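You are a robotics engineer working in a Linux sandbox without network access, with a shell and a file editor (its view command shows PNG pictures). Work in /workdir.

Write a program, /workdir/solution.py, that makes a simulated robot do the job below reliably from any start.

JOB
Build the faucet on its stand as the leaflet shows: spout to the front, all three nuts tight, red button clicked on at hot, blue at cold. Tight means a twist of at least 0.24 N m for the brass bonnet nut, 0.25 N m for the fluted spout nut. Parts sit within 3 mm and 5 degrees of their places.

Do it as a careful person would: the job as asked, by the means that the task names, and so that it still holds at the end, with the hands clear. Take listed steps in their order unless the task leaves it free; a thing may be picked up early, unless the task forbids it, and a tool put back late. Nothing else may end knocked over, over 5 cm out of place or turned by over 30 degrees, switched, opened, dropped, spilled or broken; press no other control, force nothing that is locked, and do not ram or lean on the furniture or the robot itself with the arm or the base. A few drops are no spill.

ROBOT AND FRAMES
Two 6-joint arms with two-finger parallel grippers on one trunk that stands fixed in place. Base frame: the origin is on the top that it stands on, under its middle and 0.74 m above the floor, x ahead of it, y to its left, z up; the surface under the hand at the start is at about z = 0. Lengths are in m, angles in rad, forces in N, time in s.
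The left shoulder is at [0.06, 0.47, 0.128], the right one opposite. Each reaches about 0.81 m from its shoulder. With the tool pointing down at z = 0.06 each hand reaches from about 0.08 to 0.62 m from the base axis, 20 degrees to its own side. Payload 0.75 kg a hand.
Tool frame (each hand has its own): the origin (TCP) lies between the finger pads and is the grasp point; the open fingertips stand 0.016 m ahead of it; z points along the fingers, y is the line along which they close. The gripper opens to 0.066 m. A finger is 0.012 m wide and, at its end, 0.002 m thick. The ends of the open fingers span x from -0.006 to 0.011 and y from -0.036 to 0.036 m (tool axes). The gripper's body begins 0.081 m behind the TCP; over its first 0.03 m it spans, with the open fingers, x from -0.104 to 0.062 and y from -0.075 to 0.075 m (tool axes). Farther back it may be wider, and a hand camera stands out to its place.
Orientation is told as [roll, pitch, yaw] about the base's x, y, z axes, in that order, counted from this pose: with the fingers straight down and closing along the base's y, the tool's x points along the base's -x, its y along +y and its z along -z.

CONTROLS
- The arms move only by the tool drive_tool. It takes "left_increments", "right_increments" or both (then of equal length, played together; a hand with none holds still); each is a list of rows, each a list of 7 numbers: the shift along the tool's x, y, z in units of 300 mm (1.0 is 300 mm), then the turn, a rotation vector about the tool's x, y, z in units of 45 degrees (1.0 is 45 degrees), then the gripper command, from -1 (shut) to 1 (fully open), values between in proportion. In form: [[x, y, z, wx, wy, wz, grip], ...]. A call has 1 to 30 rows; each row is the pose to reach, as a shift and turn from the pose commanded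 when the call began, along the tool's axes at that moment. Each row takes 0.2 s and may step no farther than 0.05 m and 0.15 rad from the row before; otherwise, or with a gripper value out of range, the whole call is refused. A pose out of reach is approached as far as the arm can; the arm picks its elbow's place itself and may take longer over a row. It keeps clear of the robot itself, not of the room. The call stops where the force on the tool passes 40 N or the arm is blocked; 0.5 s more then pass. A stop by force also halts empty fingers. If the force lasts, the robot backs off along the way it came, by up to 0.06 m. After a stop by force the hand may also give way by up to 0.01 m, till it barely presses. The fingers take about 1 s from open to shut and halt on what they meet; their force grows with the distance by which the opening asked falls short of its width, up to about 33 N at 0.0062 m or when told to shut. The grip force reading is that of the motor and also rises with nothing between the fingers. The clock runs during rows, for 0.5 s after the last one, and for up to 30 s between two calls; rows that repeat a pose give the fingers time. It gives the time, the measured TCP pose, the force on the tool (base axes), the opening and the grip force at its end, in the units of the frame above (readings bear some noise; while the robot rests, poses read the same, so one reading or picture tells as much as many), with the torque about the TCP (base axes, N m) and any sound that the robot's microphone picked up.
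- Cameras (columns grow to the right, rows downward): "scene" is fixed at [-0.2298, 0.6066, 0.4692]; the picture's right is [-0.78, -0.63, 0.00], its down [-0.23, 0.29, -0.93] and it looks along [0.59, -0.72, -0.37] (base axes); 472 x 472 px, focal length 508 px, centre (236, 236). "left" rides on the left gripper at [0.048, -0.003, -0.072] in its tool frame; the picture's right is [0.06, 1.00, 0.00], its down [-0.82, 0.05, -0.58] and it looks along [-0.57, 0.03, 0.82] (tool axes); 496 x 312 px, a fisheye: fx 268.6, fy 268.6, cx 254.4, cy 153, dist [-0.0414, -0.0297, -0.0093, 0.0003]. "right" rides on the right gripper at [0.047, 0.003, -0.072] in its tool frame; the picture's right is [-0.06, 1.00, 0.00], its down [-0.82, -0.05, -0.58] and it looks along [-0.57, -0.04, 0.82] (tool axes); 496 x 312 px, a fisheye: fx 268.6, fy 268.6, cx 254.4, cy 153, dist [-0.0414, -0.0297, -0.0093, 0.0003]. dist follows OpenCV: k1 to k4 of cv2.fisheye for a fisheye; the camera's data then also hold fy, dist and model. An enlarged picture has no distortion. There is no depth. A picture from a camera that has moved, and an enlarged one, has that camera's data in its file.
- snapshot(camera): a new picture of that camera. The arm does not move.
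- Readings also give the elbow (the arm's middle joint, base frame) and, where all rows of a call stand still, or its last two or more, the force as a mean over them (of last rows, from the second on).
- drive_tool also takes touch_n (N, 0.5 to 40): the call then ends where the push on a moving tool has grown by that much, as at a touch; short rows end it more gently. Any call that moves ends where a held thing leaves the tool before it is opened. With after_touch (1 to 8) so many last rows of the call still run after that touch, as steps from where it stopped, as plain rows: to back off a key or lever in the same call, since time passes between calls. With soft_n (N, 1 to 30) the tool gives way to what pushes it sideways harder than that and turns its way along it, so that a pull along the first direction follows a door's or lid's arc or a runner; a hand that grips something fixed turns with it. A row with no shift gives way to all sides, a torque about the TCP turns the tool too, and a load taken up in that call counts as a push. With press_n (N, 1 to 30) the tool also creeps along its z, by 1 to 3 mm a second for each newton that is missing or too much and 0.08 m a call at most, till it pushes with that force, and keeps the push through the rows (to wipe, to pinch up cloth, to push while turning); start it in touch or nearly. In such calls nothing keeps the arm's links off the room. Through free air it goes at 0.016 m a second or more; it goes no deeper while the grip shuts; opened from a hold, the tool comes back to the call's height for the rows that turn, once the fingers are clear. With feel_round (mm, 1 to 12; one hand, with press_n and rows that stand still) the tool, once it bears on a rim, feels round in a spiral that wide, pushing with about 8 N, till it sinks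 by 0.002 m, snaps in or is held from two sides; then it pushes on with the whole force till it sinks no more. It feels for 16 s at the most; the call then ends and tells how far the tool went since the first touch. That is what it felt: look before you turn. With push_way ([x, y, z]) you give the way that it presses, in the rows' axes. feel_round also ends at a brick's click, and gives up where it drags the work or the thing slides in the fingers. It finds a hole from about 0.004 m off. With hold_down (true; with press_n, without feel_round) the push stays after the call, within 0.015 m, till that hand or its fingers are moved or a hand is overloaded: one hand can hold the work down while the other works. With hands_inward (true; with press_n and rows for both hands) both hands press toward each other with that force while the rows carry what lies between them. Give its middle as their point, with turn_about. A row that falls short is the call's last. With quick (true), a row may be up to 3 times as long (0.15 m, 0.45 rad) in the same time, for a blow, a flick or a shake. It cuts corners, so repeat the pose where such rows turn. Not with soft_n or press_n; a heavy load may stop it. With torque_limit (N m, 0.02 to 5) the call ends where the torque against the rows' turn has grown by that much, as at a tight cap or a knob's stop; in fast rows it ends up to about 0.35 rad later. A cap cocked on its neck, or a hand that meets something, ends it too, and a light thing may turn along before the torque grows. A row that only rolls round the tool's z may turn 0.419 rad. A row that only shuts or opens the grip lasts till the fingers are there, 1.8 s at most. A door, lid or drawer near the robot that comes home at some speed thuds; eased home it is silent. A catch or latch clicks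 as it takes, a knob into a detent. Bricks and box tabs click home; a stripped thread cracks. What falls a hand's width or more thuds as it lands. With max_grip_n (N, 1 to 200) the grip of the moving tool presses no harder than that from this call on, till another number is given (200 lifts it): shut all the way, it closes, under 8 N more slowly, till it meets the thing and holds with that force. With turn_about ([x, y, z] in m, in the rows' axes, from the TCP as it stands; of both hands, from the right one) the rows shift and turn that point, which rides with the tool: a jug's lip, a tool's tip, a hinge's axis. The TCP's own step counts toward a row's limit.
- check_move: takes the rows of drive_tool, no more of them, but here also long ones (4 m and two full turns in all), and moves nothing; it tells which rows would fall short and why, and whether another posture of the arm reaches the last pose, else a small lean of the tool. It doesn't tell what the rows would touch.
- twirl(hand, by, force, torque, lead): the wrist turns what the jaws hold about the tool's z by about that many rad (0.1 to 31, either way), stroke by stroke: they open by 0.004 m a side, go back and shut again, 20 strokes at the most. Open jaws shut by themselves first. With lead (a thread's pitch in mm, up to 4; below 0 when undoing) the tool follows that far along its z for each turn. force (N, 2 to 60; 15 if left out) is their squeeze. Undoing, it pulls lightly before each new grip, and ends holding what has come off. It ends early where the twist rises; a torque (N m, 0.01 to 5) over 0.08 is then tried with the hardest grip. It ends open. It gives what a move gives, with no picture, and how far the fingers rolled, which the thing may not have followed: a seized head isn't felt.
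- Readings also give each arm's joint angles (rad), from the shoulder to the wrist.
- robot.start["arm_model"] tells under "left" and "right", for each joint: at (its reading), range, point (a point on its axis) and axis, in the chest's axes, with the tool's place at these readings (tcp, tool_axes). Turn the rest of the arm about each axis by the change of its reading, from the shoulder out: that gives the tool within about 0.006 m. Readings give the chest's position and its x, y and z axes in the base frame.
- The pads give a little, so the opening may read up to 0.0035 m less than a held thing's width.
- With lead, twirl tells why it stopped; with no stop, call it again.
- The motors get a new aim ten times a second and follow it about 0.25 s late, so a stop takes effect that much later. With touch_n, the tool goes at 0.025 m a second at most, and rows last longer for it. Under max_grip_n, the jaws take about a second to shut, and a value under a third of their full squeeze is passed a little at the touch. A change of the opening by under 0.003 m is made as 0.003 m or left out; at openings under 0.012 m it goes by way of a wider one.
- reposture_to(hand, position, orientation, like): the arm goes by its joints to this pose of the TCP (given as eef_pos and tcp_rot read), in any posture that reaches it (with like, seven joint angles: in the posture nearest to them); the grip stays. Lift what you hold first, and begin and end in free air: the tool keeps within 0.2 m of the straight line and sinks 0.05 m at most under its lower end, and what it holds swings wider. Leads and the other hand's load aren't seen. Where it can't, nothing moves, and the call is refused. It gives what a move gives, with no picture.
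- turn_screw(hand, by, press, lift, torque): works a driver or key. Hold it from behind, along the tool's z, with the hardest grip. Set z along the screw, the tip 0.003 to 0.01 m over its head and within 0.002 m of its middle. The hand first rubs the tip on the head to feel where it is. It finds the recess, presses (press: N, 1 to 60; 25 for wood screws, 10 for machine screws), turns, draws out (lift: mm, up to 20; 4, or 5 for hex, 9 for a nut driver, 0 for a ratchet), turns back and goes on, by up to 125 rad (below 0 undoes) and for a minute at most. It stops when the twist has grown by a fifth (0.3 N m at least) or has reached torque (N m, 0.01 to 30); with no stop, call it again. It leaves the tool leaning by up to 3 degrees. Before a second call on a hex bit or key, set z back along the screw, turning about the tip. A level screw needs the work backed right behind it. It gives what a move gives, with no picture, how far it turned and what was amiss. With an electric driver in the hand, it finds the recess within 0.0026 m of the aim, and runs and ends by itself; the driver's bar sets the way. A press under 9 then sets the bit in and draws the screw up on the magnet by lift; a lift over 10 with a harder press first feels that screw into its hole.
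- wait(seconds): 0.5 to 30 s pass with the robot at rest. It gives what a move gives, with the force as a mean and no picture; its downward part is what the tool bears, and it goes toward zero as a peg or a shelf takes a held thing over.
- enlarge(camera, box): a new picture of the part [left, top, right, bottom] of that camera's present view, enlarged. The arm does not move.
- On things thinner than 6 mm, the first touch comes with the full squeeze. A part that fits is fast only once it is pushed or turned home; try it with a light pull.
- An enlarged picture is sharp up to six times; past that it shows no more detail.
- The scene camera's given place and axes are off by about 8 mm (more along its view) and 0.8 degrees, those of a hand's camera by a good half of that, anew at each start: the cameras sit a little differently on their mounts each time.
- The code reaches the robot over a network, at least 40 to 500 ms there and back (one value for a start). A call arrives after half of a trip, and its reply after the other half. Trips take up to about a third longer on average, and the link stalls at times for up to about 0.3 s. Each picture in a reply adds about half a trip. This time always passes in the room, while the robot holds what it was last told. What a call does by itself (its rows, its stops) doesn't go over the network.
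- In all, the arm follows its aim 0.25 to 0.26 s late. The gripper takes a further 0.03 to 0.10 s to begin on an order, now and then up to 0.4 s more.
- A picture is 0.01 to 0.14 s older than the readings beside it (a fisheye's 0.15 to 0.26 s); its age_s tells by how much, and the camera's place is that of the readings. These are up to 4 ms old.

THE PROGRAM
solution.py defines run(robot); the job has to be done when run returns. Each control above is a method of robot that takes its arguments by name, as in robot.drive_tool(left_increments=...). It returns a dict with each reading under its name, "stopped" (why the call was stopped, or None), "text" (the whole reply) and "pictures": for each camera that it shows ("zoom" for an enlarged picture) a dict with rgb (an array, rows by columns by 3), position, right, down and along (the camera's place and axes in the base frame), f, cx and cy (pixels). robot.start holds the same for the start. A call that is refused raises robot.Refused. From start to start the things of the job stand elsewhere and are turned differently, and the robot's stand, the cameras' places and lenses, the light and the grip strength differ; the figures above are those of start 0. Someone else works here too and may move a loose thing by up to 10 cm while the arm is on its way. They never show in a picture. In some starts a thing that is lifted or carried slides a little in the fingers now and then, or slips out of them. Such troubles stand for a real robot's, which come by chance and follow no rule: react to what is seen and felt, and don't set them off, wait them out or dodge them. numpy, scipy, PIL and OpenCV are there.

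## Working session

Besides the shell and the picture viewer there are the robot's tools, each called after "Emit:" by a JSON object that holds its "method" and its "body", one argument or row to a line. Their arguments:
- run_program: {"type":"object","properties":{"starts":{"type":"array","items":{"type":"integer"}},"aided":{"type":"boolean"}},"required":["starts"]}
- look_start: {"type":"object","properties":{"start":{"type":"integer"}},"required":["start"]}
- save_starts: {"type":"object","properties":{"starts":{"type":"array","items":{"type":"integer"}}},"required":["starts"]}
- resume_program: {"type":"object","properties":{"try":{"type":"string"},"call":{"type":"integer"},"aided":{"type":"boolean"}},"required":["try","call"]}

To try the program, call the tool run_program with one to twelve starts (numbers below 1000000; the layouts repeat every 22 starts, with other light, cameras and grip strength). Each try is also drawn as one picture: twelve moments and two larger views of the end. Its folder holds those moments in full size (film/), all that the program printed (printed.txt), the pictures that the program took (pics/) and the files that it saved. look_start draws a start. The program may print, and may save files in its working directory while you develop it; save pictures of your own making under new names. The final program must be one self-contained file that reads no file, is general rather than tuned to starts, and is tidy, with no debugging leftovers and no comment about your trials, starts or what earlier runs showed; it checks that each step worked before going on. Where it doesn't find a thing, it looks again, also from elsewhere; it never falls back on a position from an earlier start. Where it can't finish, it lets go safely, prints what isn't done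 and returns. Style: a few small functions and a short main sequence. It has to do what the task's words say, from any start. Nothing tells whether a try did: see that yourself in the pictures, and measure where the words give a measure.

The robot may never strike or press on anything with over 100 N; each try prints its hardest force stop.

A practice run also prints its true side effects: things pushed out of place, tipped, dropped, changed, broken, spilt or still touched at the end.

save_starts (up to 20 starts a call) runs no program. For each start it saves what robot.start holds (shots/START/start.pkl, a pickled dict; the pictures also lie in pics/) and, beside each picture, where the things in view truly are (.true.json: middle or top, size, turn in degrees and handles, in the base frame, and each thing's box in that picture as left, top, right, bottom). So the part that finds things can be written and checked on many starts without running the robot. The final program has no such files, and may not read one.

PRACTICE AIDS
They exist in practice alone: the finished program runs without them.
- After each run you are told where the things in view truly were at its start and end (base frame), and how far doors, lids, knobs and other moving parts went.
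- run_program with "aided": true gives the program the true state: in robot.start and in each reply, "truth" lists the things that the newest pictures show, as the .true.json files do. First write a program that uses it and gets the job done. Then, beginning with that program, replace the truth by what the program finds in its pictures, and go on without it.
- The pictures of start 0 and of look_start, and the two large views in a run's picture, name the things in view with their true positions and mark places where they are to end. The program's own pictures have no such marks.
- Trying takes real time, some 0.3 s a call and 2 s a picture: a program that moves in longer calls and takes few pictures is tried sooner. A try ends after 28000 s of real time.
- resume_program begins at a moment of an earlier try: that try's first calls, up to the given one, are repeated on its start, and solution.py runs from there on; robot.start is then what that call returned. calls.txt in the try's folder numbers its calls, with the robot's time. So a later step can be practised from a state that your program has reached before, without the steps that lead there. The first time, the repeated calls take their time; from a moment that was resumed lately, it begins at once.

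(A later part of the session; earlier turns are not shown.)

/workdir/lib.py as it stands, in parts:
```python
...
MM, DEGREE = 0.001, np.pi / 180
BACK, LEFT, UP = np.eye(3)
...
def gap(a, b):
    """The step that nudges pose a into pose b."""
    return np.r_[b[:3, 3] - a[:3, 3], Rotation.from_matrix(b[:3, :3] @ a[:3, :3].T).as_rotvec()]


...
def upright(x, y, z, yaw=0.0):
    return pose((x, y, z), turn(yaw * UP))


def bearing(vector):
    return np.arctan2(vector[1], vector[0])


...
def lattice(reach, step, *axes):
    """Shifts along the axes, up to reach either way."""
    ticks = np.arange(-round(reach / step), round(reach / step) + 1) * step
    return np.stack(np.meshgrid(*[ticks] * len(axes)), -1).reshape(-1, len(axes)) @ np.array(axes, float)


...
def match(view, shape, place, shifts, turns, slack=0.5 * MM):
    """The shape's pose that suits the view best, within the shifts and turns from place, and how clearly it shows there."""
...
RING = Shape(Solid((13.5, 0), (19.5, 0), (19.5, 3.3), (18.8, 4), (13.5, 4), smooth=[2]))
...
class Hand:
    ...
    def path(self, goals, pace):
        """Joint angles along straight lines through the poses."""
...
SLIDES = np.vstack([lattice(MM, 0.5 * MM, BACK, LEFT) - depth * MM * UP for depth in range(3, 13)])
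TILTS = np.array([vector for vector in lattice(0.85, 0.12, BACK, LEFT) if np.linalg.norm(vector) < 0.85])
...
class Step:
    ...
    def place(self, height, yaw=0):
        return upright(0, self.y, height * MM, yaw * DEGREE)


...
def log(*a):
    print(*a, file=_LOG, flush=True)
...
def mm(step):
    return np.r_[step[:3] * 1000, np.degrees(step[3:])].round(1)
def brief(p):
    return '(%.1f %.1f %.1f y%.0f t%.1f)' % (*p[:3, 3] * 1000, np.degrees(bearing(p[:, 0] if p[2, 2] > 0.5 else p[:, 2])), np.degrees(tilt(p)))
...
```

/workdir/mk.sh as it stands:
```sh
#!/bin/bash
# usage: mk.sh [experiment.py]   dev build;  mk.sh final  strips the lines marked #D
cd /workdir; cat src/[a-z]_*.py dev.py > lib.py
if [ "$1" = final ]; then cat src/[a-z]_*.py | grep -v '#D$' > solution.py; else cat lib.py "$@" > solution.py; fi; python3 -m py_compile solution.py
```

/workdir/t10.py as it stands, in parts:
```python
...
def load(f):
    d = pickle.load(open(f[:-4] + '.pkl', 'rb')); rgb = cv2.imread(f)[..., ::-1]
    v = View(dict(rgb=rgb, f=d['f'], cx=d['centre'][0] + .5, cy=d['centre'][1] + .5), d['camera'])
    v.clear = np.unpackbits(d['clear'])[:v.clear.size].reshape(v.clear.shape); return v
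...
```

```bash
cd /workdir && ./mk.sh && cat > t12.py <<'EOF'
import sys, glob, pickle, time, lib
from lib import *
from t10 import load
def sight_off(f):
    v = load(f); d = pickle.load(open(f[:-4] + '.pkl', 'rb')); place = d.get('guess', d['place'])
    held = 'held' in f
    shifts = lattice(3 * MM, 0.5 * MM, BACK, LEFT) if held else lattice(6 * MM, 0.5 * MM, BACK, LEFT)
    turns = np.zeros((1, 3))
    t = time.time()
    found, c = match(v, RING, place, shifts, turns)
    o, c2 = match(v, RING, upright(*place[:3, 3], bearing(place[:, 0])), lattice(10 * MM, MM, BACK, LEFT), TILTS)
    s = ''
    if held:
        o3, c3 = match(v, RING, place, SLIDES, turns); s = 'slid %.2f %s' % (c3, mm(gap(found, o3))[:3])
    print(f[5:].split('/')[0][-7:], os.path.basename(f)[:9], 'c %.2f' % c, brief(found), 'tilt %.2f' % c2, mm(gap(found, o)), s, '%.1fs' % (time.time() - t))
for r in sys.argv[1:]:
    for f in sorted(glob.glob('runs/' + r + '/k*sealring.png')):
        sight_off(f)
EOF
python3 t12.py '058_start55' '058_start50' '058_start46' 2>&1 | cut -c1-200
```

```text
start55 k031_pres c 0.36 (151.5 -244.7 20.0 y-0 t0.0) tilt 0.38 [-0.1  0.2 -0.  -1.7 -1.6 -0. ]  0.6s
start55 k032_held c 0.30 (152.7 -246.1 45.6 y-0 t1.5) tilt 0.30 [ 0.  -0.2 -0.   1.8  0.9 -0. ] slid 0.35 [ 0.5  2.4 -3. ] 0.6s
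start55 k033_held c 0.22 (-2.3 -3.5 130.0 y-45 t0.9) tilt 0.21 [-0.1 -0.2 -0.   2.3 -0.3  0. ] slid 0.29 [ 2.1  1.3 -3. ] 0.5s
start55 k037_pres c 0.38 (151.1 -316.0 20.0 y0 t0.0) tilt 0.40 [ 0.1  0.2  0.   1.9 -1.  -0. ]  0.5s
start55 k038_held c 0.02 (149.4 -316.6 47.4 y-0 t1.6) tilt 0.23 [ -3.2   9.1   0.   21.3 -34.9  -0.4] slid 0.14 [ -0.8   0.6 -12.8] 0.5s
start55 k039_pres c 0.19 (152.6 -317.6 20.0 y10 t0.0) tilt 0.31 [ -5.2  -1.2   0.   12.4 -28.8   0.5]  0.4s
start55 k040_held c -0.03 (149.4 -318.7 58.3 y10 t0.2) tilt 0.15 [ -8.9   3.4   0.  -33.6  15.6   0.8] slid 0.06 [  0.4   1.4 -10.3] 0.5s
start55 k041_pres c 0.19 (153.2 -317.1 20.0 y20 t0.0) tilt 0.32 [ -4.6  -3.2   0.   23.6 -23.7   0. ]  0.5s
start55 k042_held c -0.05 (152.0 -317.8 60.3 y19 t0.3) tilt 0.15 [ -7.8   7.4  -0.   27.2 -33.4   0.1] slid 0.02 [ -0.2   0.1 -14.6] 0.5s
start55 k043_pres c 0.22 (152.4 -317.6 20.0 y30 t0.0) tilt 0.34 [ -3.4  -2.7  -0.   24.7 -21.2  -0.6]  0.5s
start55 k044_held c -0.04 (154.6 -317.6 60.1 y30 t0.6) tilt 0.13 [-11.3   5.2   0.   32.7 -26.1   0.2] slid -0.02 [-2.4  0.9 -3.3] 0.5s
start55 k045_pres c 0.20 (153.0 -317.1 20.0 y40 t0.0) tilt 0.37 [ -2.5  -4.    0.   29.3 -14.   -0.1]  0.5s
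start55 k046_held c -0.03 (152.3 -317.3 60.7 y40 t0.2) tilt 0.13 [-10.1   2.7   0.   34.7 -26.6  -0.4] slid 0.04 [  0.3   1.  -14.9] 0.6s
start55 k047_pres c 0.21 (152.8 -317.6 20.0 y50 t0.0) tilt 0.32 [-1.6 -3.4  0.  30.7 -9.4 -1.5]  0.5s
start55 k048_held c -0.03 (151.7 -318.0 55.2 y50 t0.6) tilt 0.18 [-10.2  -4.5  -0.  -26.4   4.5  -0.3] slid 0.04 [-1.2  0.9 -7.4] 0.6s
start55 k063_pres c 0.27 (150.0 -318.9 20.0 y-0 t0.0) tilt 0.34 [ 0.1 -0.9  0.  28.  -4.3 -1.2]  0.5s
start55 k064_held c 0.06 (152.1 -320.8 58.6 y-1 t0.2) tilt 0.19 [-3.  -8.5 -0.  24.5 32.4 -2.7] slid 0.11 [ -1.4  -0.2 -13.9] 0.5s
start55 k065_pres c 0.26 (151.4 -322.0 20.0 y10 t0.0) tilt 0.35 [-0.1  0.6  0.  31.2 -2.8  0.3]  0.5s
start55 k066_held c 0.05 (152.8 -322.4 59.6 y9 t0.3) tilt 0.21 [  1.7  -9.4  -0.    8.9 -33.5  -0.7] slid 0.08 [ -0.6   0.7 -11.2] 0.5s
start55 k067_pres c 0.22 (151.0 -321.7 20.0 y20 t0.0) tilt 0.32 [-0.2  0.7  0.  26.8  2.6 -0.6]  0.5s
start55 k068_held c 0.03 (152.0 -321.8 59.7 y19 t0.0) tilt 0.21 [  4.8 -10.   -0.    6.9 -27.4   0. ] slid 0.05 [ 1.5  1.8 -5.1] 0.6s
start55 k069_pres c 0.20 (150.8 -320.9 20.0 y30 t0.0) tilt 0.30 [-0.8  0.7 -0.  31.8 -0.6  0.1]  0.5s
start55 k070_held c -0.00 (148.1 -321.7 59.2 y30 t0.2) tilt 0.20 [ 10.7  -8.5  -0.    7.9 -24.8   1.5] slid 0.01 [ 1.4 -0.  -2.4] 0.6s
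start55 k071_pres c 0.20 (150.5 -320.0 20.0 y40 t0.0) tilt 0.30 [-0.5  0.2  0.  29.6  0.9 -0.2]  0.5s
start55 k072_held c -0.01 (150.2 -320.8 61.7 y39 t0.1) tilt 0.18 [ 10.4  -6.9  -0.   15.6 -25.    0.8] slid 0.01 [ 0.4 -0.9 -3.3] 0.5s
start55 k073_pres c 0.17 (150.5 -319.9 20.0 y50 t0.0) tilt 0.31 [-0.2  0.3  0.  29.6 -1.3  0.4]  0.5s
start55 k088_pres c 0.15 (151.7 -323.6 20.0 y0 t0.0) tilt 0.27 [-0.1  1.5  0.  32.1 -1.8  0.4]  0.5s
start55 k103_pres c 0.25 (151.4 -320.9 20.0 y0 t0.0) tilt 0.33 [-0.1  0.6  0.  27.4 -1.5  0.2]  0.5s
start55 k104_held c 0.04 (154.1 -321.9 60.8 y-0 t0.4) tilt 0.17 [ -2.3  -8.6   0.   14.8 -37.5  -0.6] slid 0.05 [-0.2  1.3 -3.9] 0.5s
start55 k105_pres c 0.22 (152.3 -321.8 20.0 y10 t0.0) tilt 0.31 [ 0.1  1.  -0.  26.2 -1.6  0.3]  0.5s
start55 k106_held c 0.05 (152.6 -322.6 60.5 y10 t0.3) tilt 0.19 [  3.   -9.6   0.    3.3 -32.5  -1. ] slid 0.07 [-1.3  0.9 -3.9] 0.5s
start55 k107_pres c 0.22 (151.5 -321.0 20.0 y20 t0.0) tilt 0.31 [ 0.2 -0.2  0.  22.8  5.3 -1. ]  0.6s
start55 k108_held c 0.24 (153.5 -322.2 61.9 y19 t0.2) tilt 0.39 [-0.2  0.3 -0.  22.8 -3.3  0.5] slid 0.22 [ 0.2 -0.2 -7.3] 0.6s
start55 k109_held c 0.16 (-3.0 -7.9 141.1 y-45 t0.9) tilt 0.29 [  0.3   0.4  -0.   20.2 -13.2  -0.6] slid 0.17 [-0.  -0.   0.4] 0.5s
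start50 k047_pres c 0.40 (151.2 -245.2 20.0 y-0 t0.0) tilt 0.40 [-0.  -0.1 -0.  -1.6 -0.2 -0. ]  0.5s
start50 k048_held c 0.10 (143.0 -253.1 58.1 y-3 t0.7) tilt 0.19 [ -6.4  -1.8  -0.  -11.2   7.3   0.2] slid 0.10 [ 0.   0.  -0.1] 0.6s
start50 k049_pres c 0.17 (152.0 -242.9 20.0 y10 t0.0) tilt 0.34 [ -5.9   0.2   0.   -7.  -31.6  -0.2]  0.6s
start50 k064_pres c 0.23 (144.1 -244.0 20.0 y0 t0.0) tilt 0.35 [  3.5  -0.9   0.  -10.2 -25.4   0.9]  0.6s
start50 k065_held c 0.18 (142.8 -244.2 56.6 y-0 t0.1) tilt 0.31 [  3.3  -0.3   0.   -2.3 -26.    0.6] slid 0.18 [ 0.5 -0.1 -1.7] 0.5s
start50 k066_held c 0.13 (-0.8 0.4 133.0 y60 t0.8) tilt 0.25 [  2.1   2.6   0.   19.9 -15.7   0.6] slid 0.13 [ 0.4  0.1 -0.6] 0.6s
start50 k296_pres c 0.38 (151.4 -315.3 20.0 y-0 t0.0) tilt 0.39 [ 0.   0.1 -0.  -2.8 -1.8 -0. ]  0.5s
start50 k297_held c 0.33 (151.0 -314.7 56.2 y-0 t0.3) tilt 0.33 [-0.   0.3  0.  -3.4 -0.5  0. ] slid 0.34 [ 0.1  0.8 -1.1] 0.6s
start50 k298_held c 0.27 (-3.6 -1.6 138.0 y-30 t0.7) tilt 0.27 [-0.1 -0.2 -0.   1.4 -0.5  0. ] slid 0.28 [ 1.2  1.3 -2.2] 0.5s
start46 k047_pres c 0.40 (150.9 -244.4 20.0 y-0 t0.0) tilt 0.40 [-0.  -0.  -0.   0.2 -0.4 -0. ]  0.5s
start46 k048_held c 0.36 (150.7 -243.9 60.5 y0 t0.1) tilt 0.36 [ 0.1 -0.1 -0.  -0.5 -0.3 -0. ] slid 0.36 [ 0.1 -0.1  0.3] 0.5s
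start46 k049_held c 0.30 (-0.8 -2.7 141.3 y-45 t0.8) tilt 0.30 [ 0.   0.1  0.  -0.6  0.5 -0. ] slid 0.29 [ 0.2  0.3 -0.4] 0.5s
start46 k053_pres c 0.41 (151.0 -315.8 20.0 y-0 t0.0) tilt 0.43 [ 0.   0.1 -0.   0.7 -0.2 -0. ]  0.5s
start46 k054_held c 0.27 (153.0 -315.6 52.0 y-0 t0.5) tilt 0.27 [-0.   0.   0.  -0.   0.5 -0. ] slid 0.27 [0.1 0.2 0.3] 0.5s
start46 k055_held c 0.30 (0.7 -1.3 143.6 y105 t1.3) tilt 0.30 [-0.2  0.   0.  -0.6  0.7 -0. ] slid 0.30 [ 0.1  0.2 -0.5] 0.5s
```

```bash
cd /workdir && cat > full.py <<'EOF'

# dev: the real program, but it gives up early when a step takes too many calls
import traceback
STEP_CALLS, ALL_CALLS = 420, 2000
_checkpoint, _mark = checkpoint, [0]
def checkpoint(bench, step):
    _mark[0] = bench.hands[0].robot.n; _checkpoint(bench, step)
_trace_call = trace_call
def trace_call(h, batch):
    _trace_call(h, batch)
    if h.robot.n - _mark[0] > STEP_CALLS or h.robot.n > ALL_CALLS: raise SystemError('too many calls')
_run = run
def run(robot):
    try:
        _run(robot)
    except Exception as e:
        log('  CRASH', traceback.format_exc()[-1500:]); print('CRASH', repr(e))
    log('== END', time.strftime('%H:%M:%S'))
EOF
./mk.sh full.py
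```

```text
(no output)
```

Emit:
{"method": "run_program", "body": {
  "starts": [56,57],
  "aided": true
}}

```text
start 56: the program ran to its end; ended at 2564 s after 1499 calls; force stops 1, the hardest at 41 N; side effects: none; picture: runs/059_start56/film.png
truly, at the start (base frame, m): chrome deck plate middle [0.409, -0.08, 0.019], turned -90.0 degrees; valve cartridge middle [0.246, 0.115, 0.047], turned -90.0 degrees; fiber gasket middle [0.246, 0.172, 0.022], turned -90.0 degrees; chrome dome middle [0.316, 0.128, 0.031], turned -90.0 degrees; cross handle middle [0.329, 0.218, 0.022], turned -90.0 degrees; spout seal ring middle [0.44, -0.325, 0.022], turned -90.0 degrees; valve cartridge middle [0.246, -0.275, 0.047], turned -90.0 degrees; fiber gasket middle [0.246, -0.332, 0.022], turned -90.0 degrees; chrome dome middle [0.316, -0.288, 0.031], turned -90.0 degrees; cross handle middle [0.362, -0.401, 0.022], turned -113.0 degrees; spout seal ring middle [0.44, -0.395, 0.022], turned -90.0 degrees; swing spout middle [0.439, 0.169, 0.045], turned -180.0 degrees; spray diverter middle [0.472, -0.443, 0.018], turned 170.0 degrees; brass bonnet nut middle [0.252, 0.235, 0.023], turned -90.0 degrees; red index button middle [0.382, 0.185, 0.019], turned -90.0 degrees; brass bonnet nut middle [0.252, -0.395, 0.023], turned -90.0 degrees
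truly, at the end (base frame, m): chrome deck plate middle [0.289, -0.078, 0.049], turned -90.0 degrees; valve cartridge middle [0.29, 0.023, 0.087], turned -91.0 degrees; fiber gasket middle [0.29, 0.023, 0.079], turned -91.0 degrees; chrome dome middle [0.291, 0.022, 0.075], turned -165.0 degrees; cross handle middle [0.29, 0.022, 0.104], turned 180.0 degrees; spout seal ring middle [0.289, -0.078, 0.058], turned -90.0 degrees; valve cartridge middle [0.29, -0.18, 0.087], turned -90.0 degrees; fiber gasket middle [0.289, -0.18, 0.079], turned -46.0 degrees; chrome dome middle [0.289, -0.18, 0.075], turned -150.0 degrees; cross handle middle [0.289, -0.179, 0.104], turned -90.0 degrees; spout seal ring middle [0.29, -0.079, 0.104], turned -43.0 degrees; swing spout middle [0.213, -0.077, 0.096], turned -92.0 degrees; spray diverter middle [0.289, -0.078, 0.11], turned -45.0 degrees; brass bonnet nut middle [0.29, 0.023, 0.074], turned -166.0 degrees; red index button middle [0.29, 0.023, 0.121], turned -121.0 degrees; brass bonnet nut middle [0.289, -0.18, 0.074], turned -62.0 degrees
the seal ring is not in the fingers; trying again
something keeps the fingers from the seal ring; trying again
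The faucet is built.

start 57: the program ran to its end; ended at 2476 s after 1432 calls; force stops 1, the hardest at 40 N; side effects: none; picture: runs/059_start57/film.png
truly, at the start (base frame, m): chrome deck plate middle [0.409, -0.08, 0.019], turned -90.0 degrees; valve cartridge middle [0.246, 0.115, 0.047], turned -90.0 degrees; fiber gasket middle [0.246, 0.172, 0.022], turned -90.0 degrees; chrome dome middle [0.316, 0.128, 0.031], turned -90.0 degrees; cross handle middle [0.189, 0.169, 0.012], turned 94.0 degrees; spout seal ring middle [0.44, -0.325, 0.022], turned -90.0 degrees; valve cartridge middle [0.246, -0.275, 0.047], turned -90.0 degrees; fiber gasket middle [0.246, -0.332, 0.022], turned -90.0 degrees; chrome dome middle [0.316, -0.288, 0.031], turned -90.0 degrees; cross handle middle [0.329, -0.378, 0.022], turned -90.0 degrees; spout seal ring middle [0.44, -0.395, 0.022], turned -90.0 degrees; swing spout middle [0.439, 0.169, 0.045], turned -180.0 degrees; spray diverter middle [0.423, -0.356, 0.018], turned -124.0 degrees; brass bonnet nut middle [0.234, 0.242, 0.023], turned 38.0 degrees; red index button middle [0.382, 0.185, 0.019], turned -90.0 degrees; brass bonnet nut middle [0.252, -0.395, 0.023], turned -90.0 degrees
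truly, at the end (base frame, m): chrome deck plate middle [0.29, -0.08, 0.049], turned -90.0 degrees; valve cartridge middle [0.289, 0.021, 0.087], turned -91.0 degrees; fiber gasket middle [0.289, 0.021, 0.079], turned -127.0 degrees; chrome dome middle [0.29, 0.021, 0.075], turned -90.0 degrees; cross handle middle [0.289, 0.021, 0.104], turned 89.0 degrees; spout seal ring middle [0.289, -0.08, 0.058], turned -34.0 degrees; valve cartridge middle [0.289, -0.181, 0.087], turned -90.0 degrees; fiber gasket middle [0.288, -0.181, 0.079], turned -46.0 degrees; chrome dome middle [0.288, -0.181, 0.075], turned 0.0 degrees; cross handle middle [0.289, -0.182, 0.104], turned 0.0 degrees; spout seal ring middle [0.289, -0.081, 0.104], turned -73.0 degrees; swing spout middle [0.212, -0.08, 0.096], turned -91.0 degrees; spray diverter middle [0.289, -0.081, 0.11], turned -60.0 degrees; brass bonnet nut middle [0.289, 0.022, 0.074], turned -33.0 degrees; red index button middle [0.289, 0.022, 0.121], turned -89.0 degrees; blue index button middle [0.288, -0.182, 0.121], turned -163.0 degrees
the right hand was stopped: stopped in row 18 (right hand): the held thing left the tool; the commanded pose is now the measured one; trying again
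the seal ring is not in the fingers; trying again
the spout nut is not in the fingers; trying again
the left hand was stopped: stopped in row 6 (left hand): the held thing left the tool; the commanded pose is now the measured one; trying again
The faucet is built.
```

```bash
cd /workdir; for s in 56 57; do grep -E '^== |TROUBLE|restate|CRASH|other\?' runs/059_start$s/dev.log | cut -c1-170; done
```

```text
== STEP 0 deck plate y=0 call 32 t=68 14:13:10 cpu 3 rss 150
== STEP 1 cartridge y=-102 call 111 t=226 14:16:01 cpu 28 rss 437
== STEP 2 cartridge y=102 call 165 t=305 14:17:57 cpu 30 rss 437
   other? 0.32 -> 0.35 [ 0.4 -0.7 -7.6 -0.  -0.  -0. ]
== STEP 3 gasket y=102 call 219 t=389 14:20:17 cpu 31 rss 437
== STEP 4 gasket y=-102 call 289 t=484 14:23:48 cpu 33 rss 437
== STEP 5 bonnet nut y=-102 call 362 t=587 14:27:20 cpu 34 rss 437
   restate [ 0.  -0.3  0.1 -0.2 -0.2 -0. ] [2.1 1.  3.3]
   other? 0.28 -> 0.33 [ 0.8  0.6 -2.7  0.   0.  -0.1]
== STEP 6 bonnet nut y=102 call 488 t=814 14:35:56 cpu 36 rss 437
   restate [ 0.4  0.4  0.3  0.2 -0.1  0. ] [2.7 3.7 1.6]
== STEP 7 diverter y=0 call 607 t=1043 14:44:21 cpu 39 rss 437
   restate [-0.2 -0.1 -0.2  0.1  0.1  0.2] [-6.6 11.4 -3.3]
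== STEP 8 seal ring y=0 call 661 t=1138 14:46:41 cpu 40 rss 437
   other? -0.02 -> 0.01 [-1.6  1.2 -2.7 -0.   0.   0. ]
   other? -0.02 -> 0.15 [-9.3 -1.1 -0.  10.2 22.1  0.6]
  TROUBLE the seal ring is not in the fingers
   other? 0.20 -> 0.24 [ -0.6   3.1   0.  -10.   -2.2  -0.1]
   other? 0.15 -> 0.17 [ 0.1 -1.8 -6.3 -0.  -0.  -0. ]
   other? 0.15 -> 0.21 [  0.6  -3.3  -0.  -14.6  -2.1  -0.3]
   other? 0.23 -> 0.27 [  5.1  -3.1   0.  -10.8 -14.3  -0.4]
  TROUBLE something keeps the fingers from the seal ring
   other? 0.19 -> 0.24 [  0.2   1.7   0.  -10.8  -2.6   0.5]
   other? 0.18 -> 0.31 [ 0.3  0.1  0.  -9.8 -4.9  0.3]
   other? 0.22 -> 0.31 [ -0.    2.1   0.   37.2 -12.7  -1.5]
   other? 0.23 -> 0.29 [ 1.4 -0.   0.  -9.8 13.2 -2. ]
   other? 0.07 -> 0.20 [ -4.3  -6.4   0.   -4.8 -40.5  -0.7]
== STEP 9 spout y=0 call 963 t=1656 14:58:04 cpu 95 rss 437
== STEP 10 seal ring y=0 call 1030 t=1773 15:00:51 cpu 98 rss 437
   other? 0.27 -> 0.32 [ 0.3 -0.1 -1.7  0.   0.  -0. ]
   other? 0.27 -> 0.30 [-0.8 -0.  -0.  -0.1  2.6  0. ]
   other? 0.26 -> 0.29 [ 0.2  0.  -0.   0.2  2.7  0. ]
   other? 0.24 -> 0.29 [ 0.7  1.2 -2.3 -0.   0.   0. ]
   other? 0.24 -> 0.26 [-0.2 -0.3 -0.  -2.6  0.2  0. ]
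   other? 0.11 -> 0.19 [ -0.   -0.1  -0.   18.6 -10.9  -0.3]
== STEP 11 spout nut y=0 call 1093 t=1864 15:03:02 cpu 102 rss 437
   restate [ 0.5  1.2  1.7  0.2 -0.1 -0. ] [-3.8 -7.  -5.6]
== STEP 12 dome y=-102 call 1217 t=2099 15:15:57 cpu 105 rss 437
== STEP 13 dome y=102 call 1260 t=2162 15:17:34 cpu 106 rss 437
== STEP 14 handle y=102 call 1299 t=2223 15:19:11 cpu 107 rss 437
== STEP 15 handle y=-102 call 1332 t=2278 15:20:49 cpu 109 rss 437
== STEP 16 red button y=102 call 1372 t=2350 15:23:13 cpu 112 rss 437
== STEP 17 blue button y=-102 call 1424 t=2428 15:26:02 cpu 113 rss 437
== END 15:29:28
== STEP 0 deck plate y=0 call 32 t=66 14:13:10 cpu 3 rss 152
== STEP 1 cartridge y=-102 call 117 t=223 14:16:34 cpu 27 rss 432
== STEP 2 cartridge y=102 call 165 t=292 14:18:26 cpu 29 rss 432
   other? 0.28 -> 0.32 [ 0.5 -0.7 -7.4 -0.  -0.  -0. ]
== STEP 3 gasket y=102 call 214 t=367 14:20:32 cpu 30 rss 432
   restate [-0.6 -0.   0.  -0.   0.2 -0. ] [ 2.8 -4.   5.5]
== STEP 4 gasket y=-102 call 283 t=456 14:23:50 cpu 31 rss 432
== STEP 5 bonnet nut y=-102 call 355 t=553 14:27:19 cpu 33 rss 432
   other? 0.27 -> 0.33 [ 0.9  0.5 -3.   0.   0.  -0.1]
== STEP 6 bonnet nut y=102 call 461 t=752 14:34:19 cpu 35 rss 432
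   restate [-0.6  1.1  0.6  0.1 -0.1  0.1] [0.8 0.5 0.9]
== STEP 7 diverter y=0 call 556 t=944 14:41:47 cpu 37 rss 432
   restate [ 0.4 -1.   0.4 -0.2 -0.2 -0. ] [  6.1 -13.    2.7]
== STEP 8 seal ring y=0 call 638 t=1080 14:44:33 cpu 40 rss 432
   other? 0.07 -> 0.15 [ -0.1   0.2   0.   19.5 -13.9   0.2]
== STEP 9 spout y=0 call 712 t=1177 14:46:21 cpu 44 rss 432
  TROUBLE the right hand was stopped: stopped in row 18 (right hand): the held thing left the tool; the commanded pose is now the measured one
   restate [ 0.2  0.4  0.3  0.1 -0.1  0. ] [ 0.1 -1.2 -2. ]
   other? 0.24 -> 0.48 [ 0.7  0.1 -4.6  0.6 -0.9 -2.1]
== STEP 10 seal ring y=0 call 827 t=1403 14:50:40 cpu 63 rss 432
   other? 0.26 -> 0.29 [ 0.1 -0.1 -2.6 -0.   0.   0. ]
   other? -0.01 -> 0.04 [-0.1  0.1 -8.5  0.   0.  -0. ]
   other? -0.01 -> 0.17 [-10.2  -0.   -0.   23.5  18.9  -0.4]
  TROUBLE the seal ring is not in the fingers
   other? 0.23 -> 0.30 [ 0.1 -0.2 -3.8 -0.   0.  -0. ]
   other? 0.28 -> 0.32 [ 0.9  1.3 -1.9  0.   0.   0. ]
   other? 0.16 -> 0.22 [ -0.1  -0.3   0.    6.3 -17.    1.3]
== STEP 11 spout nut y=0 call 929 t=1578 14:54:25 cpu 77 rss 432
  TROUBLE the spout nut is not in the fingers
   restate [ 0.3 -0.3  0.4 -0.1 -0.1 -0. ] [-1.7 -1.7 -3. ]
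== STEP 12 dome y=-102 call 1078 t=1882 15:05:47 cpu 88 rss 432
== STEP 13 dome y=102 call 1123 t=1948 15:07:31 cpu 89 rss 432
== STEP 14 handle y=102 call 1163 t=2006 15:09:09 cpu 90 rss 432
  TROUBLE the left hand was stopped: stopped in row 6 (left hand): the held thing left the tool; the commanded pose is now the measured one
   restate [-0.  -0.1  0.2 -0.  -0.   0. ] [ 1.  -4.5 -1.7]
== STEP 15 handle y=-102 call 1269 t=2195 15:14:10 cpu 101 rss 432
== STEP 16 red button y=102 call 1311 t=2270 15:16:31 cpu 103 rss 432
== STEP 17 blue button y=-102 call 1352 t=2332 15:18:20 cpu 105 rss 432
== END 15:21:55
```

View /workdir/runs/059_start57/film.png

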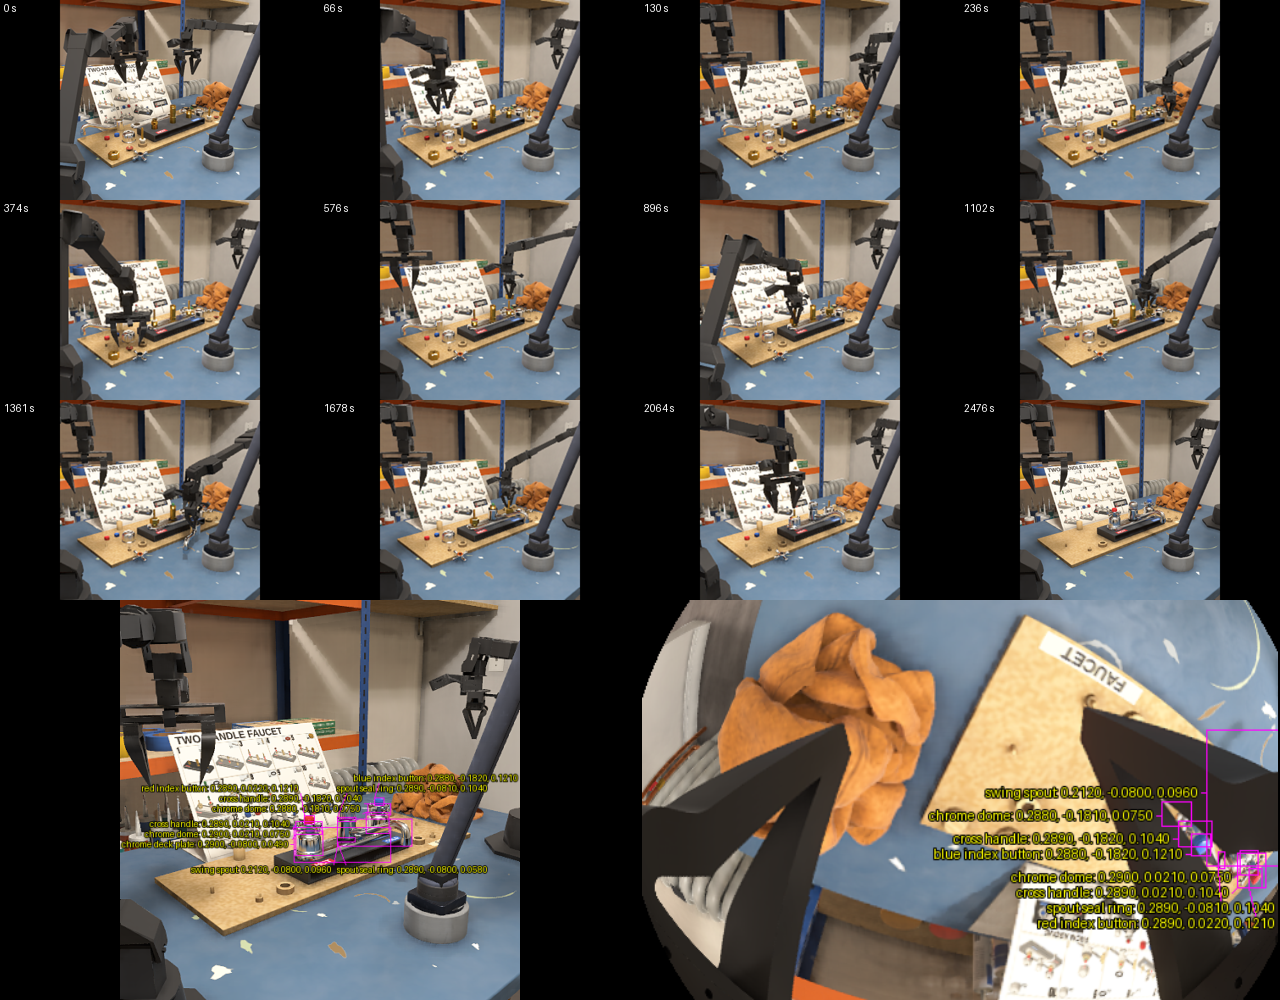

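```bash
cd /workdir; ./st 059_start56 8 120 190
```

```text
== STEP 8 seal ring y=0 call 661 t=1138 14:46:41 cpu 40 rss 437
 plan seal ring right 9.0 (152.2 -246.0 33.9 h-0 l8) -> (0.1 0.2 131.4 h60 l8)
 pre seal ring k033 (151.6 -245.4 20.0 y0 t0.0) moved [-0.4 0.6 -0. 0. ] c 0.37 TRUE d[-0.6 0.4 0. ] z20 y0 t0 slide [0. -0.3]
 settle 1.0/-0.7
 settle 1.1/1.0 0.8/-1.2 0.5/-0.6
 reach [0.4 0.3 -0.6 0.1 -0.2 0.1] [-8.1 -4.4 -0.5]
 shut [0.8 0.2 0.2] w 39.0 f 0.0
 up 24 -0.8/-8~0.8 2.6/-8~1.0 [0.9 0.2]
 held seal ring k034 (152.6 -245.5 26.6 y-1 t0.1) moved [0.8 -0.2 -0. -0. ] c 0.31 TRUE d[-0.6 1.5 0.4] z27 y-1 t0 slide [0. -0.3]
 held seal ring k035 (153.1 -245.7 68.2 y-1 t0.2) moved [0. 0.1 -0. -0. ] c 0.30 TRUE d[-1.1 0.7 -0.2] z68 y-1 t0 slide [0. -0.3]
 other? -0.02 -> 0.01 [-1.6 1.2 -2.7 -0. 0. 0. ]
 other? -0.02 -> 0.15 [-9.3 -1.1 -0. 10.2 22.1 0.6]
 held seal ring k036 (-1.5 -0.3 138.4 y60 t0.2) moved [0.1 0.1 0. -0. ] c -0.02 TRUE d[136.5 -214.7 -122.4] z11 y6 t13 slide [0.2 -0.1]
 TROUBLE the seal ring is not in the fingers
 settle 1.1/0.5 0.4/0.2
 sink 4 67.1/4 64.9/4 .. 4.9/5 1.8/4 -0.9/5 -2.8/5 [0.2 -0.4]
 proud -2.8
 plan seal ring right 22.4 (138.0 -214.1 29.3 h90 l0) -> (1.0 1.6 134.8 h60 l0)
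 other? 0.20 -> 0.24 [-0.6 3.1 0. -10. -2.2 -0.1]
 pre seal ring k051 (137.5 -213.6 12.0 y-0 t0.0) moved [-0.5 2.4 0. -0. ] c 0.20 TRUE d[-2.5 -1.4 4. ] z11 y6 t13 slide [0.2 0. ]
 settle 0.8/-0.9
 settle 0.9/-0.6 1.1/-0.4 1.1/0.6 0.6/-0.2 0.4/-0.1
 sink 4 -0.7/16 -0.7/18 [-0. 0.3]
 reach [-0.4 0.3 -0.5 0.2 -0.1 0.1] [-4.6 -1.5 -2. ]
 shut [-0.4 -0.4 -0.4] w 37.2 f 0.7
 up 24 -2.5/-6~0.2 3.4/-6~1.9 [1.7 0.7]
 other? 0.15 -> 0.17 [0.1 -1.8 -6.3 -0. -0. -0. ]
 other? 0.15 -> 0.21 [0.6 -3.3 -0. -14.6 -2.1 -0.3]
 held seal ring k052 (138.7 -213.6 19.4 y0 t0.1) moved [-0.6 -1.1 0. 0. ] c 0.15 TRUE d[0.2 -0.4 -3.4] z11 y7 t13 slide [0.2 0. ]
 plan seal ring right 24.5 (136.9 -213.4 30.6 h-20 l12) -> (-0.3 -0.6 136.1 h60 l12)
 other? 0.23 -> 0.27 [5.1 -3.1 0. -10.8 -14.3 -0.4]
 pre seal ring k053 (140.8 -215.0 12.0 y10 t0.0) moved [3.3 -1.4 -0. 0. ] c 0.23 TRUE d[-2.8 1. 4. ] z11 y8 t13 slide [0.2 0. ]
 settle 0.5/-0.2
 settle 0.9/5.3
 sink 4 5.3/16 5.3/16 [0.5 0.6]
 reach [0.4 0.6 5.5 0.1 -0.6 -0.1] [1.4 2.7 2. ]
 TROUBLE something keeps the fingers from the seal ring
 plan seal ring right 24.1 (140.0 -212.1 29.3 h90 l0) -> (1.0 1.6 134.8 h60 l0)
 other? 0.19 -> 0.24 [0.2 1.7 0. -10.8 -2.6 0.5]
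 pre seal ring k068 (140.4 -213.1 12.0 y-0 t0.0) moved [0.4 0.9 0. -0. ] c 0.19 TRUE d[-2.4 -0.9 4. ] z11 y8 t13 slide [0.2 0.1]
 settle 0.6/-1.1
 settle 0.6/-0.2 0.9/-0.9 0.7/0.4 0.7/0.2 0.6/-0.7 1.0/-0.1 1.4/0.4 0.7/0.4
 sink 4 -1.1/11 -1.2/20 [-0.1 -0.5]
 reach [0.2 -0.3 -1. -0. -0.2 0.2] [7.7 2.8 3.3]
 shut [-0. -0.6 -0.9] w 37.2 f 0.7
 up 24 -1.3/-6~0.4 -0.3/-7~0.5 5.1/-6~1.1 [0.6 1. ]
 other? 0.18 -> 0.31 [0.3 0.1 0. -9.8 -4.9 0.3]
 held seal ring k069 (141.4 -211.3 21.1 y0 t10.8) moved [0.3 0.1 0. 0.3] c 0.31 TRUE d[-0.2 -2. 3.9] z20 y9 t13 slide [0.2 0.1]
 held seal ring k070 (139.8 -212.9 57.8 y0 t10.8) moved [-0. -0.9 0. -0. ] c 0.30 TRUE d[-0.7 -0.4 2.3] z55 y9 t13 slide [0.2 0.1]
 held seal ring k071 (-3.4 -1.4 134.5 y-30 t0.2) moved [-0. 0.1 -0. 0. ] c 0.29 TRUE d[-0.6 -0.6 1.5] z134 y-20 t3 slide [0.3 -0. ]
 settle 1.6/0.3 0.8/0.7 0.6/0.7 0.5/-0.4
 sink 4 12.9/6~0.7 10.7/5~0.4 7.9/4~0.6 4.8/4~0.5 2.1/4~0.2 -0.3/5~0.1 -2.2/6~0.0 [-0. 0.]
 other? 0.22 -> 0.31 [-0. 2.1 0. 37.2 -12.7 -1.5]
 pre seal ring k072 (-0.0 2.1 112.0 y-5 t39.3) moved [-0. 2.1 0. -1.5] c 0.31 TRUE d[0.4 -0.9 2.4] z104 y-22 t24 slide [0.3 -0. ]
 plan seal ring right 9.2 (-1.9 -4.5 123.2 h55 l39) -> (-135.0 1.9 13.0 h90 l0)
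 other? 0.23 -> 0.29 [1.4 -0. 0. -9.8 13.2 -2. ]
 pre seal ring k073 (1.4 2.1 112.0 y-6 t26.8) moved [1.4 -0. 0. -2. ] c 0.29 TRUE d[-1.4 -1.2 2.2] z104 y-22 t24 slide [0.2 0. ]
 plan seal ring right 7.4 (2.0 -2.4 124.3 h50 l27) -> (-135.0 1.9 13.0 h90 l0)
 pre seal ring k074 (0.8 1.1 112.0 y-6 t26.8) moved [-0.6 -0.9 0. -0. ] c 0.29 TRUE d[-0.7 -0.2 2.2] z104 y-22 t24 slide [0.3 0.2]
 settle 0.6/0.1
 settle 0.3/0.0
 reach [-0.2 -0.3 0. -0. 0. -0.3] [1.7 -0.3 4.4]
 shut [-1.2 0.4 -1.4] w 37.6 f 1.9
 up 24 -1.0/-7~0.9 1.5/-4~0.4 3.7/-5~0.3 [-0.1 0.3]
 held seal ring k075 (2.3 1.7 119.9 y-7 t26.7) moved [1.1 0.3 -0. 0. ] c 0.29 TRUE d[-1.3 -0.8 2.3] z112 y-23 t24 slide [0.3 0.2]
 held seal ring k076 (1.5 0.5 160.6 y-6 t26.5) moved [-1.1 -0.7 -0. -0. ] c 0.33 TRUE d[-0.4 -0.6 0.7] z152 y-22 t23 slide [0.3 0.2]
 held seal ring k077 (-135.6 0.4 10.7 y31 t0.1) moved [0. 0. -0. 0.] c 0.32 TRUE d[-0.4 -0.4 2.3] z12 y16 t3 slide [0.3 0.2]
 sink 4 8.0/4~0.2 5.2/5~0.3 4.0/14~0.4 4.0/16~0.3 [-0.2 -0.2]
 laid (-135.2 -0.2 4.0 y30 t0.3)
 plan seal ring right 2.8 (-135.2 1.7 17.3 h90 l0) -> (1.0 1.6 134.8 h60 l0)
 pre seal ring k078 (-135.7 -0.9 -0.0 y30 t0.0) moved [-0.6 -0.7 -0. 0. ] c 0.38 TRUE d[-0.3 0.9 0. ] z0 y15 t0 slide [0.7 0.1]
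 settle 0.6/-0.6
 settle 0.3/0.3
 sink 4 -1.1/12 -1.2/18 [0.2 0.6]
 reach [0.1 0.3 -1.1 0.1 -0.2 -0. ] [0.5 1.4 -0.3]
 shut [-0. 1. -1.] w 37.6 f 0.0
 up 24 -1.2/-6~0.9 1.6/-6~1.8 4.1/-7~1.2 [0.3 1.1]
 held seal ring k079 (-135.3 -0.9 8.1 y30 t0.1) moved [0.1 -0.1 -0. -0. ] c 0.33 TRUE d[0.3 0.9 0.9] z9 y15 t0 slide [0.7 0.1]
 held seal ring k080 (-135.8 -3.0 44.9 y30 t0.4) moved [-0. -0. -0. -0.] c 0.35 TRUE d[-0.2 1. 0.1] z45 y15 t0 slide [0.7 0.1]
 held seal ring k081 (-0.3 -1.3 135.3 y-0 t0.2) moved [0. 0.1 -0. 0. ] c 0.29 TRUE d[0.2 0.3 -0.3] z135 y-15 t0 slide [0.3 0.3]
 settle 0.9/-0.7 0.4/-0.0
 sink 4 13.7/5~0.8 10.8/5~0.2 7.9/4~0.5 5.8/5~0.3 2.6/5~0.5 -0.6/5~0.3 -3.3/4~0.0 [0. 0.]
 other? 0.07 -> 0.20 [-4.3 -6.4 0. -4.8 -40.5 -0.7]
 pre seal ring k082 (0.2 0.3 112.0 y0 t0.0) moved [0.2 0.3 -0. 0. ] c 0.07 TRUE d[-0.2 1.7 -56. ] z56 y4 t0 slide [0.3 0.3]
 settle 1.5/0.5 0.7/-0.6
 sink 4 65.5/4 62.8/5 .. 3.8/4 1.2/4 0.3/15 0.3/15 [0.8 -0.5]
 proud 0.3
```

```bash
cd /workdir; for s in 9 10 11 14; do ./st 059_start57 $s 45 170 | grep -v 'stroke\|creep'; done
```

```text
== STEP 9 spout y=0 call 712 t=1177 14:46:21 cpu 44 rss 432
 plan spout left 6.7 (150.0 225.1 43.6 h-90 l5) -> (-148.4 49.2 26.6 h-60 l3)
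 pre spout k037 (149.8 172.3 13.0 y91 t3.1) moved [-0.2 0.3 -0. 0.6] c 0.56 TRUE d[0.2 -0. 1.2] z3 y-90 t3 slide [0.2 0.1]
 settle 0.6/-1.9
 settle 0.8/0.1
 reach [-0.7 -0.4 0.1 -0.2 0. 0.2] [1.7 -1.4 3.9]
 shut [-0.6 -0.4 -0.4] w 15.4 f 32.9
 sink 4 6.6/2~0.7 2.4/2~1.2 0.4/8~0.5 0.4/11~0.5 -0.1/18~0.6 [-0.3 -0.6]
 laid (-120.2 -0.6 3.7 y120 t11.1)
 plan spout right 2.3 (-123.2 8.3 51.3 h30 l11) -> (-0.2 1.9 108.5 h96 l0)
 pre spout k038 (-118.5 -0.7 3.7 y121 t11.0) moved [1.8 -0.1 0. 1.2] c 0.50 TRUE d[0.2 2.2 1.4] z-30 y-59 t11 slide [0.5 0.2]
 settle 0.4/-0.7
 settle 0.1/-0.5
 reach [0.1 -0.1 -0.5 -0.2 -0.1 0. ] [0.2 0. 3.9]
 shut [-0.3 -0.1 -1.1] w 39.6 f 32.7
 #745 drive_tool: stopped in row 18 (right hand): the held thing left the tool
 TROUBLE the right hand was stopped: stopped in row 18 (right hand): the held thing left the tool
 restate [0.2 0.4 0.3 0.1 -0.1 0. ] [0.1 -1.2 -2. ]
 plan spout right 2.3 (-123.0 7.0 51.3 h30 l11) -> (-0.2 1.9 108.5 h96 l0)
 pre spout k053 (-117.7 -3.2 3.7 y121 t11.2) moved [2.3 -1.2 0. 1.2] c 0.50 TRUE d[-0.5 1.6 1.6] z-30 y-59 t11 slide [0.6 -0.1]
 settle 0.5/-0.1
 settle 0.2/-1.3
 reach [0.1 -0.2 -1.3 -0.1 0. -0.1] [1.4 1.8 4.8]
 shut [0.1 -0.1 -1.5] w 39.6 f 33.3
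 other? 0.24 -> 0.48 [0.7 0.1 -4.6 0.6 -0.9 -2.1]
 held spout k054 (1.1 -0.7 129.5 y-176 t0.7) moved [0.7 0.1 -4.6 -2.1] c 0.48 TRUE d[-0.9 -1.6 1.5] z128 y5 t0 slide [0.2 0. ]
 settle 0.9/-1.7 0.1/-0.2
 sink 4 14.5/2~0.1 9.5/1~0.1 6.0/3~0.4 1.3/2~0.1 -4.0/3~0.1 [-0.1 0.1]
 sink 4 48.9/2 45.7/3 .. 3.5/2 -0.0/9 -0.1/15 -0.3/19 [-0.7 0.1]
== STEP 10 seal ring y=0 call 827 t=1403 14:50:40 cpu 63 rss 432
 plan seal ring right 6.6 (152.9 -315.5 33.5 h30 l4) -> (0.5 0.9 131.0 h60 l4)
 pre seal ring k055 (152.8 -314.9 20.0 y0 t0.0) moved [0.8 1.1 -0. 0. ] c 0.34 TRUE d[-2.8 -0.1 0. ] z20 y0 t0 slide [0.2 -0. ]
 settle 0.6/1.1 0.8/-0.2
 settle 0.1/0.5
 reach [0. 0.1 0.5 -0. -0.2 0.1] [1.8 0.4 4.6]
 shut [-0.3 -0.9 -1.3] w 38.9 f 1.5
 up 24 -2.2/-8~0.9 -0.5/-8~0.4 1.2/-8~0.5 3.3/-8~0.4 [-0.1 -0.4]
 other? 0.26 -> 0.29 [0.1 -0.1 -2.6 -0. 0. 0. ]
 held seal ring k056 (151.4 -315.9 27.3 y-0 t0.2) moved [-1.8 -1. -0. 0. ] c 0.26 TRUE d[-0.5 0.9 -1.3] z26 y0 t0 slide [0.2 -0. ]
 other? -0.01 -> 0.04 [-0.1 0.1 -8.5 0. 0. -0. ]
 other? -0.01 -> 0.17 [-10.2 -0. -0. 23.5 18.9 -0.4]
 held seal ring k057 (150.8 -314.3 63.9 y-0 t0.2) moved [-0.5 0.5 -0. 0. ] c -0.01 TRUE d[0.1 -0.7 -43.9] z20 y0 t0 slide [0.2 -0. ]
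 TROUBLE the seal ring is not in the fingers
 plan seal ring right 6.6 (152.9 -315.5 33.5 h30 l4) -> (0.5 0.9 131.0 h60 l4)
 pre seal ring k072 (153.0 -314.7 20.0 y-0 t0.0) moved [1. 1.3 0. -0. ] c 0.36 TRUE d[-2. -0.3 -0. ] z20 y0 t0 slide [0.3 0.2]
 settle 0.8/-0.8
 settle 0.0/-0.4
 reach [0. 0. -0.4 0.1 -0.1 -0.1] [1.6 -0.1 4.4]
 shut [0. 0. -1.2] w 38.9 f 1.4
 up 24 -3.1/-8~0.2 1.5/-7~1.8 5.8/-7~1.7 [1.6 0.4]
 other? 0.23 -> 0.30 [0.1 -0.2 -3.8 -0. 0. -0. ]
 held seal ring k073 (154.8 -314.5 25.9 y0 t0.4) moved [0.1 -0.2 -3.8 -0. ] c 0.30 TRUE d[-1.8 -0.5 1.1] z27 y0 t1 slide [0.3 0.2]
 held seal ring k074 (149.6 -316.2 62.3 y-0 t0.2) moved [-1.7 -0.7 0. 0. ] c 0.31 TRUE d[-0.6 0.2 -0.3] z61 y0 t1 slide [0.3 0.2]
 other? 0.28 -> 0.32 [0.9 1.3 -1.9 0. 0. 0. ]
 held seal ring k075 (-0.2 -1.7 136.5 y30 t0.1) moved [-0.1 0.2 0. -0. ] c 0.28 TRUE d[0.2 0.7 -1.5] z135 y30 t1 slide [0.2 0.2]
 settle 1.2/-0.2 1.5/-0.0 0.4/0.2
 sink 4 13.5/5~1.1 10.6/6~0.5 7.5/5~0.4 4.1/5~0.5 0.6/5~0.2 -3.0/5~0.4 [-0.2 -0.4]
 other? 0.16 -> 0.22 [-0.1 -0.3 0. 6.3 -17. 1.3]
 pre seal ring k076 (0.3 0.2 112.0 y-0 t0.0) moved [0.3 0.2 0. -0. ] c 0.16 TRUE d[-0.3 0.8 -9. ] z102 y30 t3 slide [0.2 0.2]
 settle 0.2/0.5
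 sink 4 21.6/4 18.6/4 .. 2.8/5 1.0/13 0.8/12 0.6/20 [1.1 0.3]
 proud 0.6
== STEP 11 spout nut y=0 call 929 t=1578 14:54:25 cpu 77 rss 432
 plan spout nut right 3.1 (111.8 -179.5 36.0 h15 l0) -> (0.9 1.6 136.3 h60 l0)
 pre spout nut k077 (110.4 -180.4 12.0 y-0 t0.0) moved [0.4 -0.4 0. -0. ] c 0.40 TRUE none slide [0.2 0.1]
 settle 0.3/0.3
 settle 0.2/0.3
 reach [0.2 -0.1 0.3 -0.1 -0.2 0.1] [0.7 1.4 5.1]
 shut [-0.6 -0.4 -2.2] w 0.0 f 25.0
 TROUBLE the spout nut is not in the fingers
 plan spout nut right 4.0 (87.6 -197.0 36.0 h30 l0) -> (0.9 1.6 136.3 h60 l0)
 pre spout nut k092 (85.3 -197.8 12.0 y-0 t0.0) moved [-0.7 0.2 0. -0. ] c 0.43 TRUE none slide [0.1 0.1]
 settle 0.5/-0.8
 settle 0.3/-0.3
 reach [-0.1 0.3 -0.3 0.1 -0.1 0.1] [1.4 0.2 4.8]
 shut [-0.5 0.5 -0.9] w 38.3 f 32.8
 held spout nut k093 (-1.4 0.6 135.2 y30 t0.3) moved [-0. -0. -0. -0.] c 0.33 TRUE none slide [0.2 0.3]
 settle 0.9/-1.9 0.5/-0.9
 sink 4 12.2/4~0.3 10.0/2~0.8 8.2/4~0.4 5.7/4~0.5 2.4/3~0.6 -0.0/4~0.2 -2.6/5~0.3 [-0.2 0.3]
 sink 4 0.8/11 0.7/19 [-0.3 0.1]
 settle 1.1/1.3 0.3/-1.1
 #1062 drive_tool: stopped in row 6 (right hand): the torque grew by the amount asked
 restate [0.3 -0.3 0.4 -0.1 -0.1 -0. ] [-1.7 -1.7 -3. ]
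 set spout k094 (0.0 -0.0 59.8 y179 t1.7) moved [0. -0. -0.2 -7.5] c 0.36 TRUE d[-2.2 -0.1 0.9] z60 y-1 t0 slide [0.2 -0.1]
== STEP 14 handle y=102 call 1163 t=2006 15:09:09 cpu 90 rss 432
 plan handle left 7.7 (-104.3 248.1 26.7 h-45 l9) -> (-133.7 147.0 24.6 h-75 l4)
 pre handle k099 (-99.4 250.5 2.1 y4 t11.3) moved [2.6 0.5 0. 4.4] c 0.27 TRUE d[0.4 -0.3 0.1] z-7 y183 t14 slide [0.6 0.2]
 settle 0.6/-0.2
 settle 0.9/0.7
 reach [-0.6 -0.7 0.7 -0. -0. -0. ] [1.4 -2. 5. ]
 shut [-0.7 -0.5 0.2] w 22.2 f 32.8
 #1174 drive_tool: stopped in row 6 (left hand): the held thing left the tool
 TROUBLE the left hand was stopped: stopped in row 6 (left hand): the held thing left the tool
 restate [-0. -0.1 0.2 -0. -0. 0. ] [1. -4.5 -1.7]
 plan handle left 7.1 (-104.3 242.1 26.7 h-45 l9) -> (31.3 207.0 36.6 h-75 l4)
 pre handle k114 (-99.7 243.7 2.1 y0 t11.3) moved [2.3 -0.3 -0. 0.2] c 0.33 TRUE d[-0.3 0.3 0.1] z-4 y181 t13 slide [0.6 0.2]
 settle 0.8/-0.2
 settle 0.3/0.2
 reach [0.1 -0.3 0.2 -0.1 -0.1 -0.1] [1.5 -2.5 5.4]
 shut [-0. 0.4 -0.4] w 22.2 f 32.5
 sink 4 6.2/4~1.3 3.0/4~0.7 -0.1/4~0.8 -0.3/12~0.7 -0.3/16~0.8 [0.6 0.5]
 laid (30.6 210.6 11.7 y-30 t0.0)
 plan handle left 0.1 (31.1 208.7 33.0 h-75 l0) -> (1.3 100.3 115.0 h-45 l0)
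 pre handle k115 (30.7 211.3 12.0 y-30 t0.0) moved [0.1 0.8 -0. -0.2] c 0.34 TRUE d[0.3 -1.3 0. ] z12 y150 t0 slide [0.8 0.2]
 settle 0.9/0.1
 settle 0.5/-0.5
 reach [-0.4 0.3 -0.5 -0.1 -0. 0.1] [-0.7 0. 3.5]
 shut [-0.2 0. -0.5] w 23.3 f 33.4
 held handle k116 (-1.1 101.1 132.6 y0 t0.2) moved [0.3 -0.2 0. 0.2] c 0.32 TRUE d[0.1 -0.1 0.4] z131 y180 t2 slide [0.2 0.1]
 settle 1.7/-3.4 1.0/-0.7 0.7/-0.4 0.3/-0.7
 sink 4 4.1/4~0.5 -0.4/5~0.5 -2.8/3~0.6 [0.6 0.1]
 sink 4 20.5/4 17.5/4 .. 3.0/5 1.4/4 0.6/2 0.5/18 [0.1 0. ]
 set handle k117 (-0.0 101.6 93.7 y-1 t0.0) moved [-0. -0. -0.3 -0.6] c 0.26 TRUE d[0. -0.6 0.3] z94 y179 t0 slide [0.2 -0.5]
```

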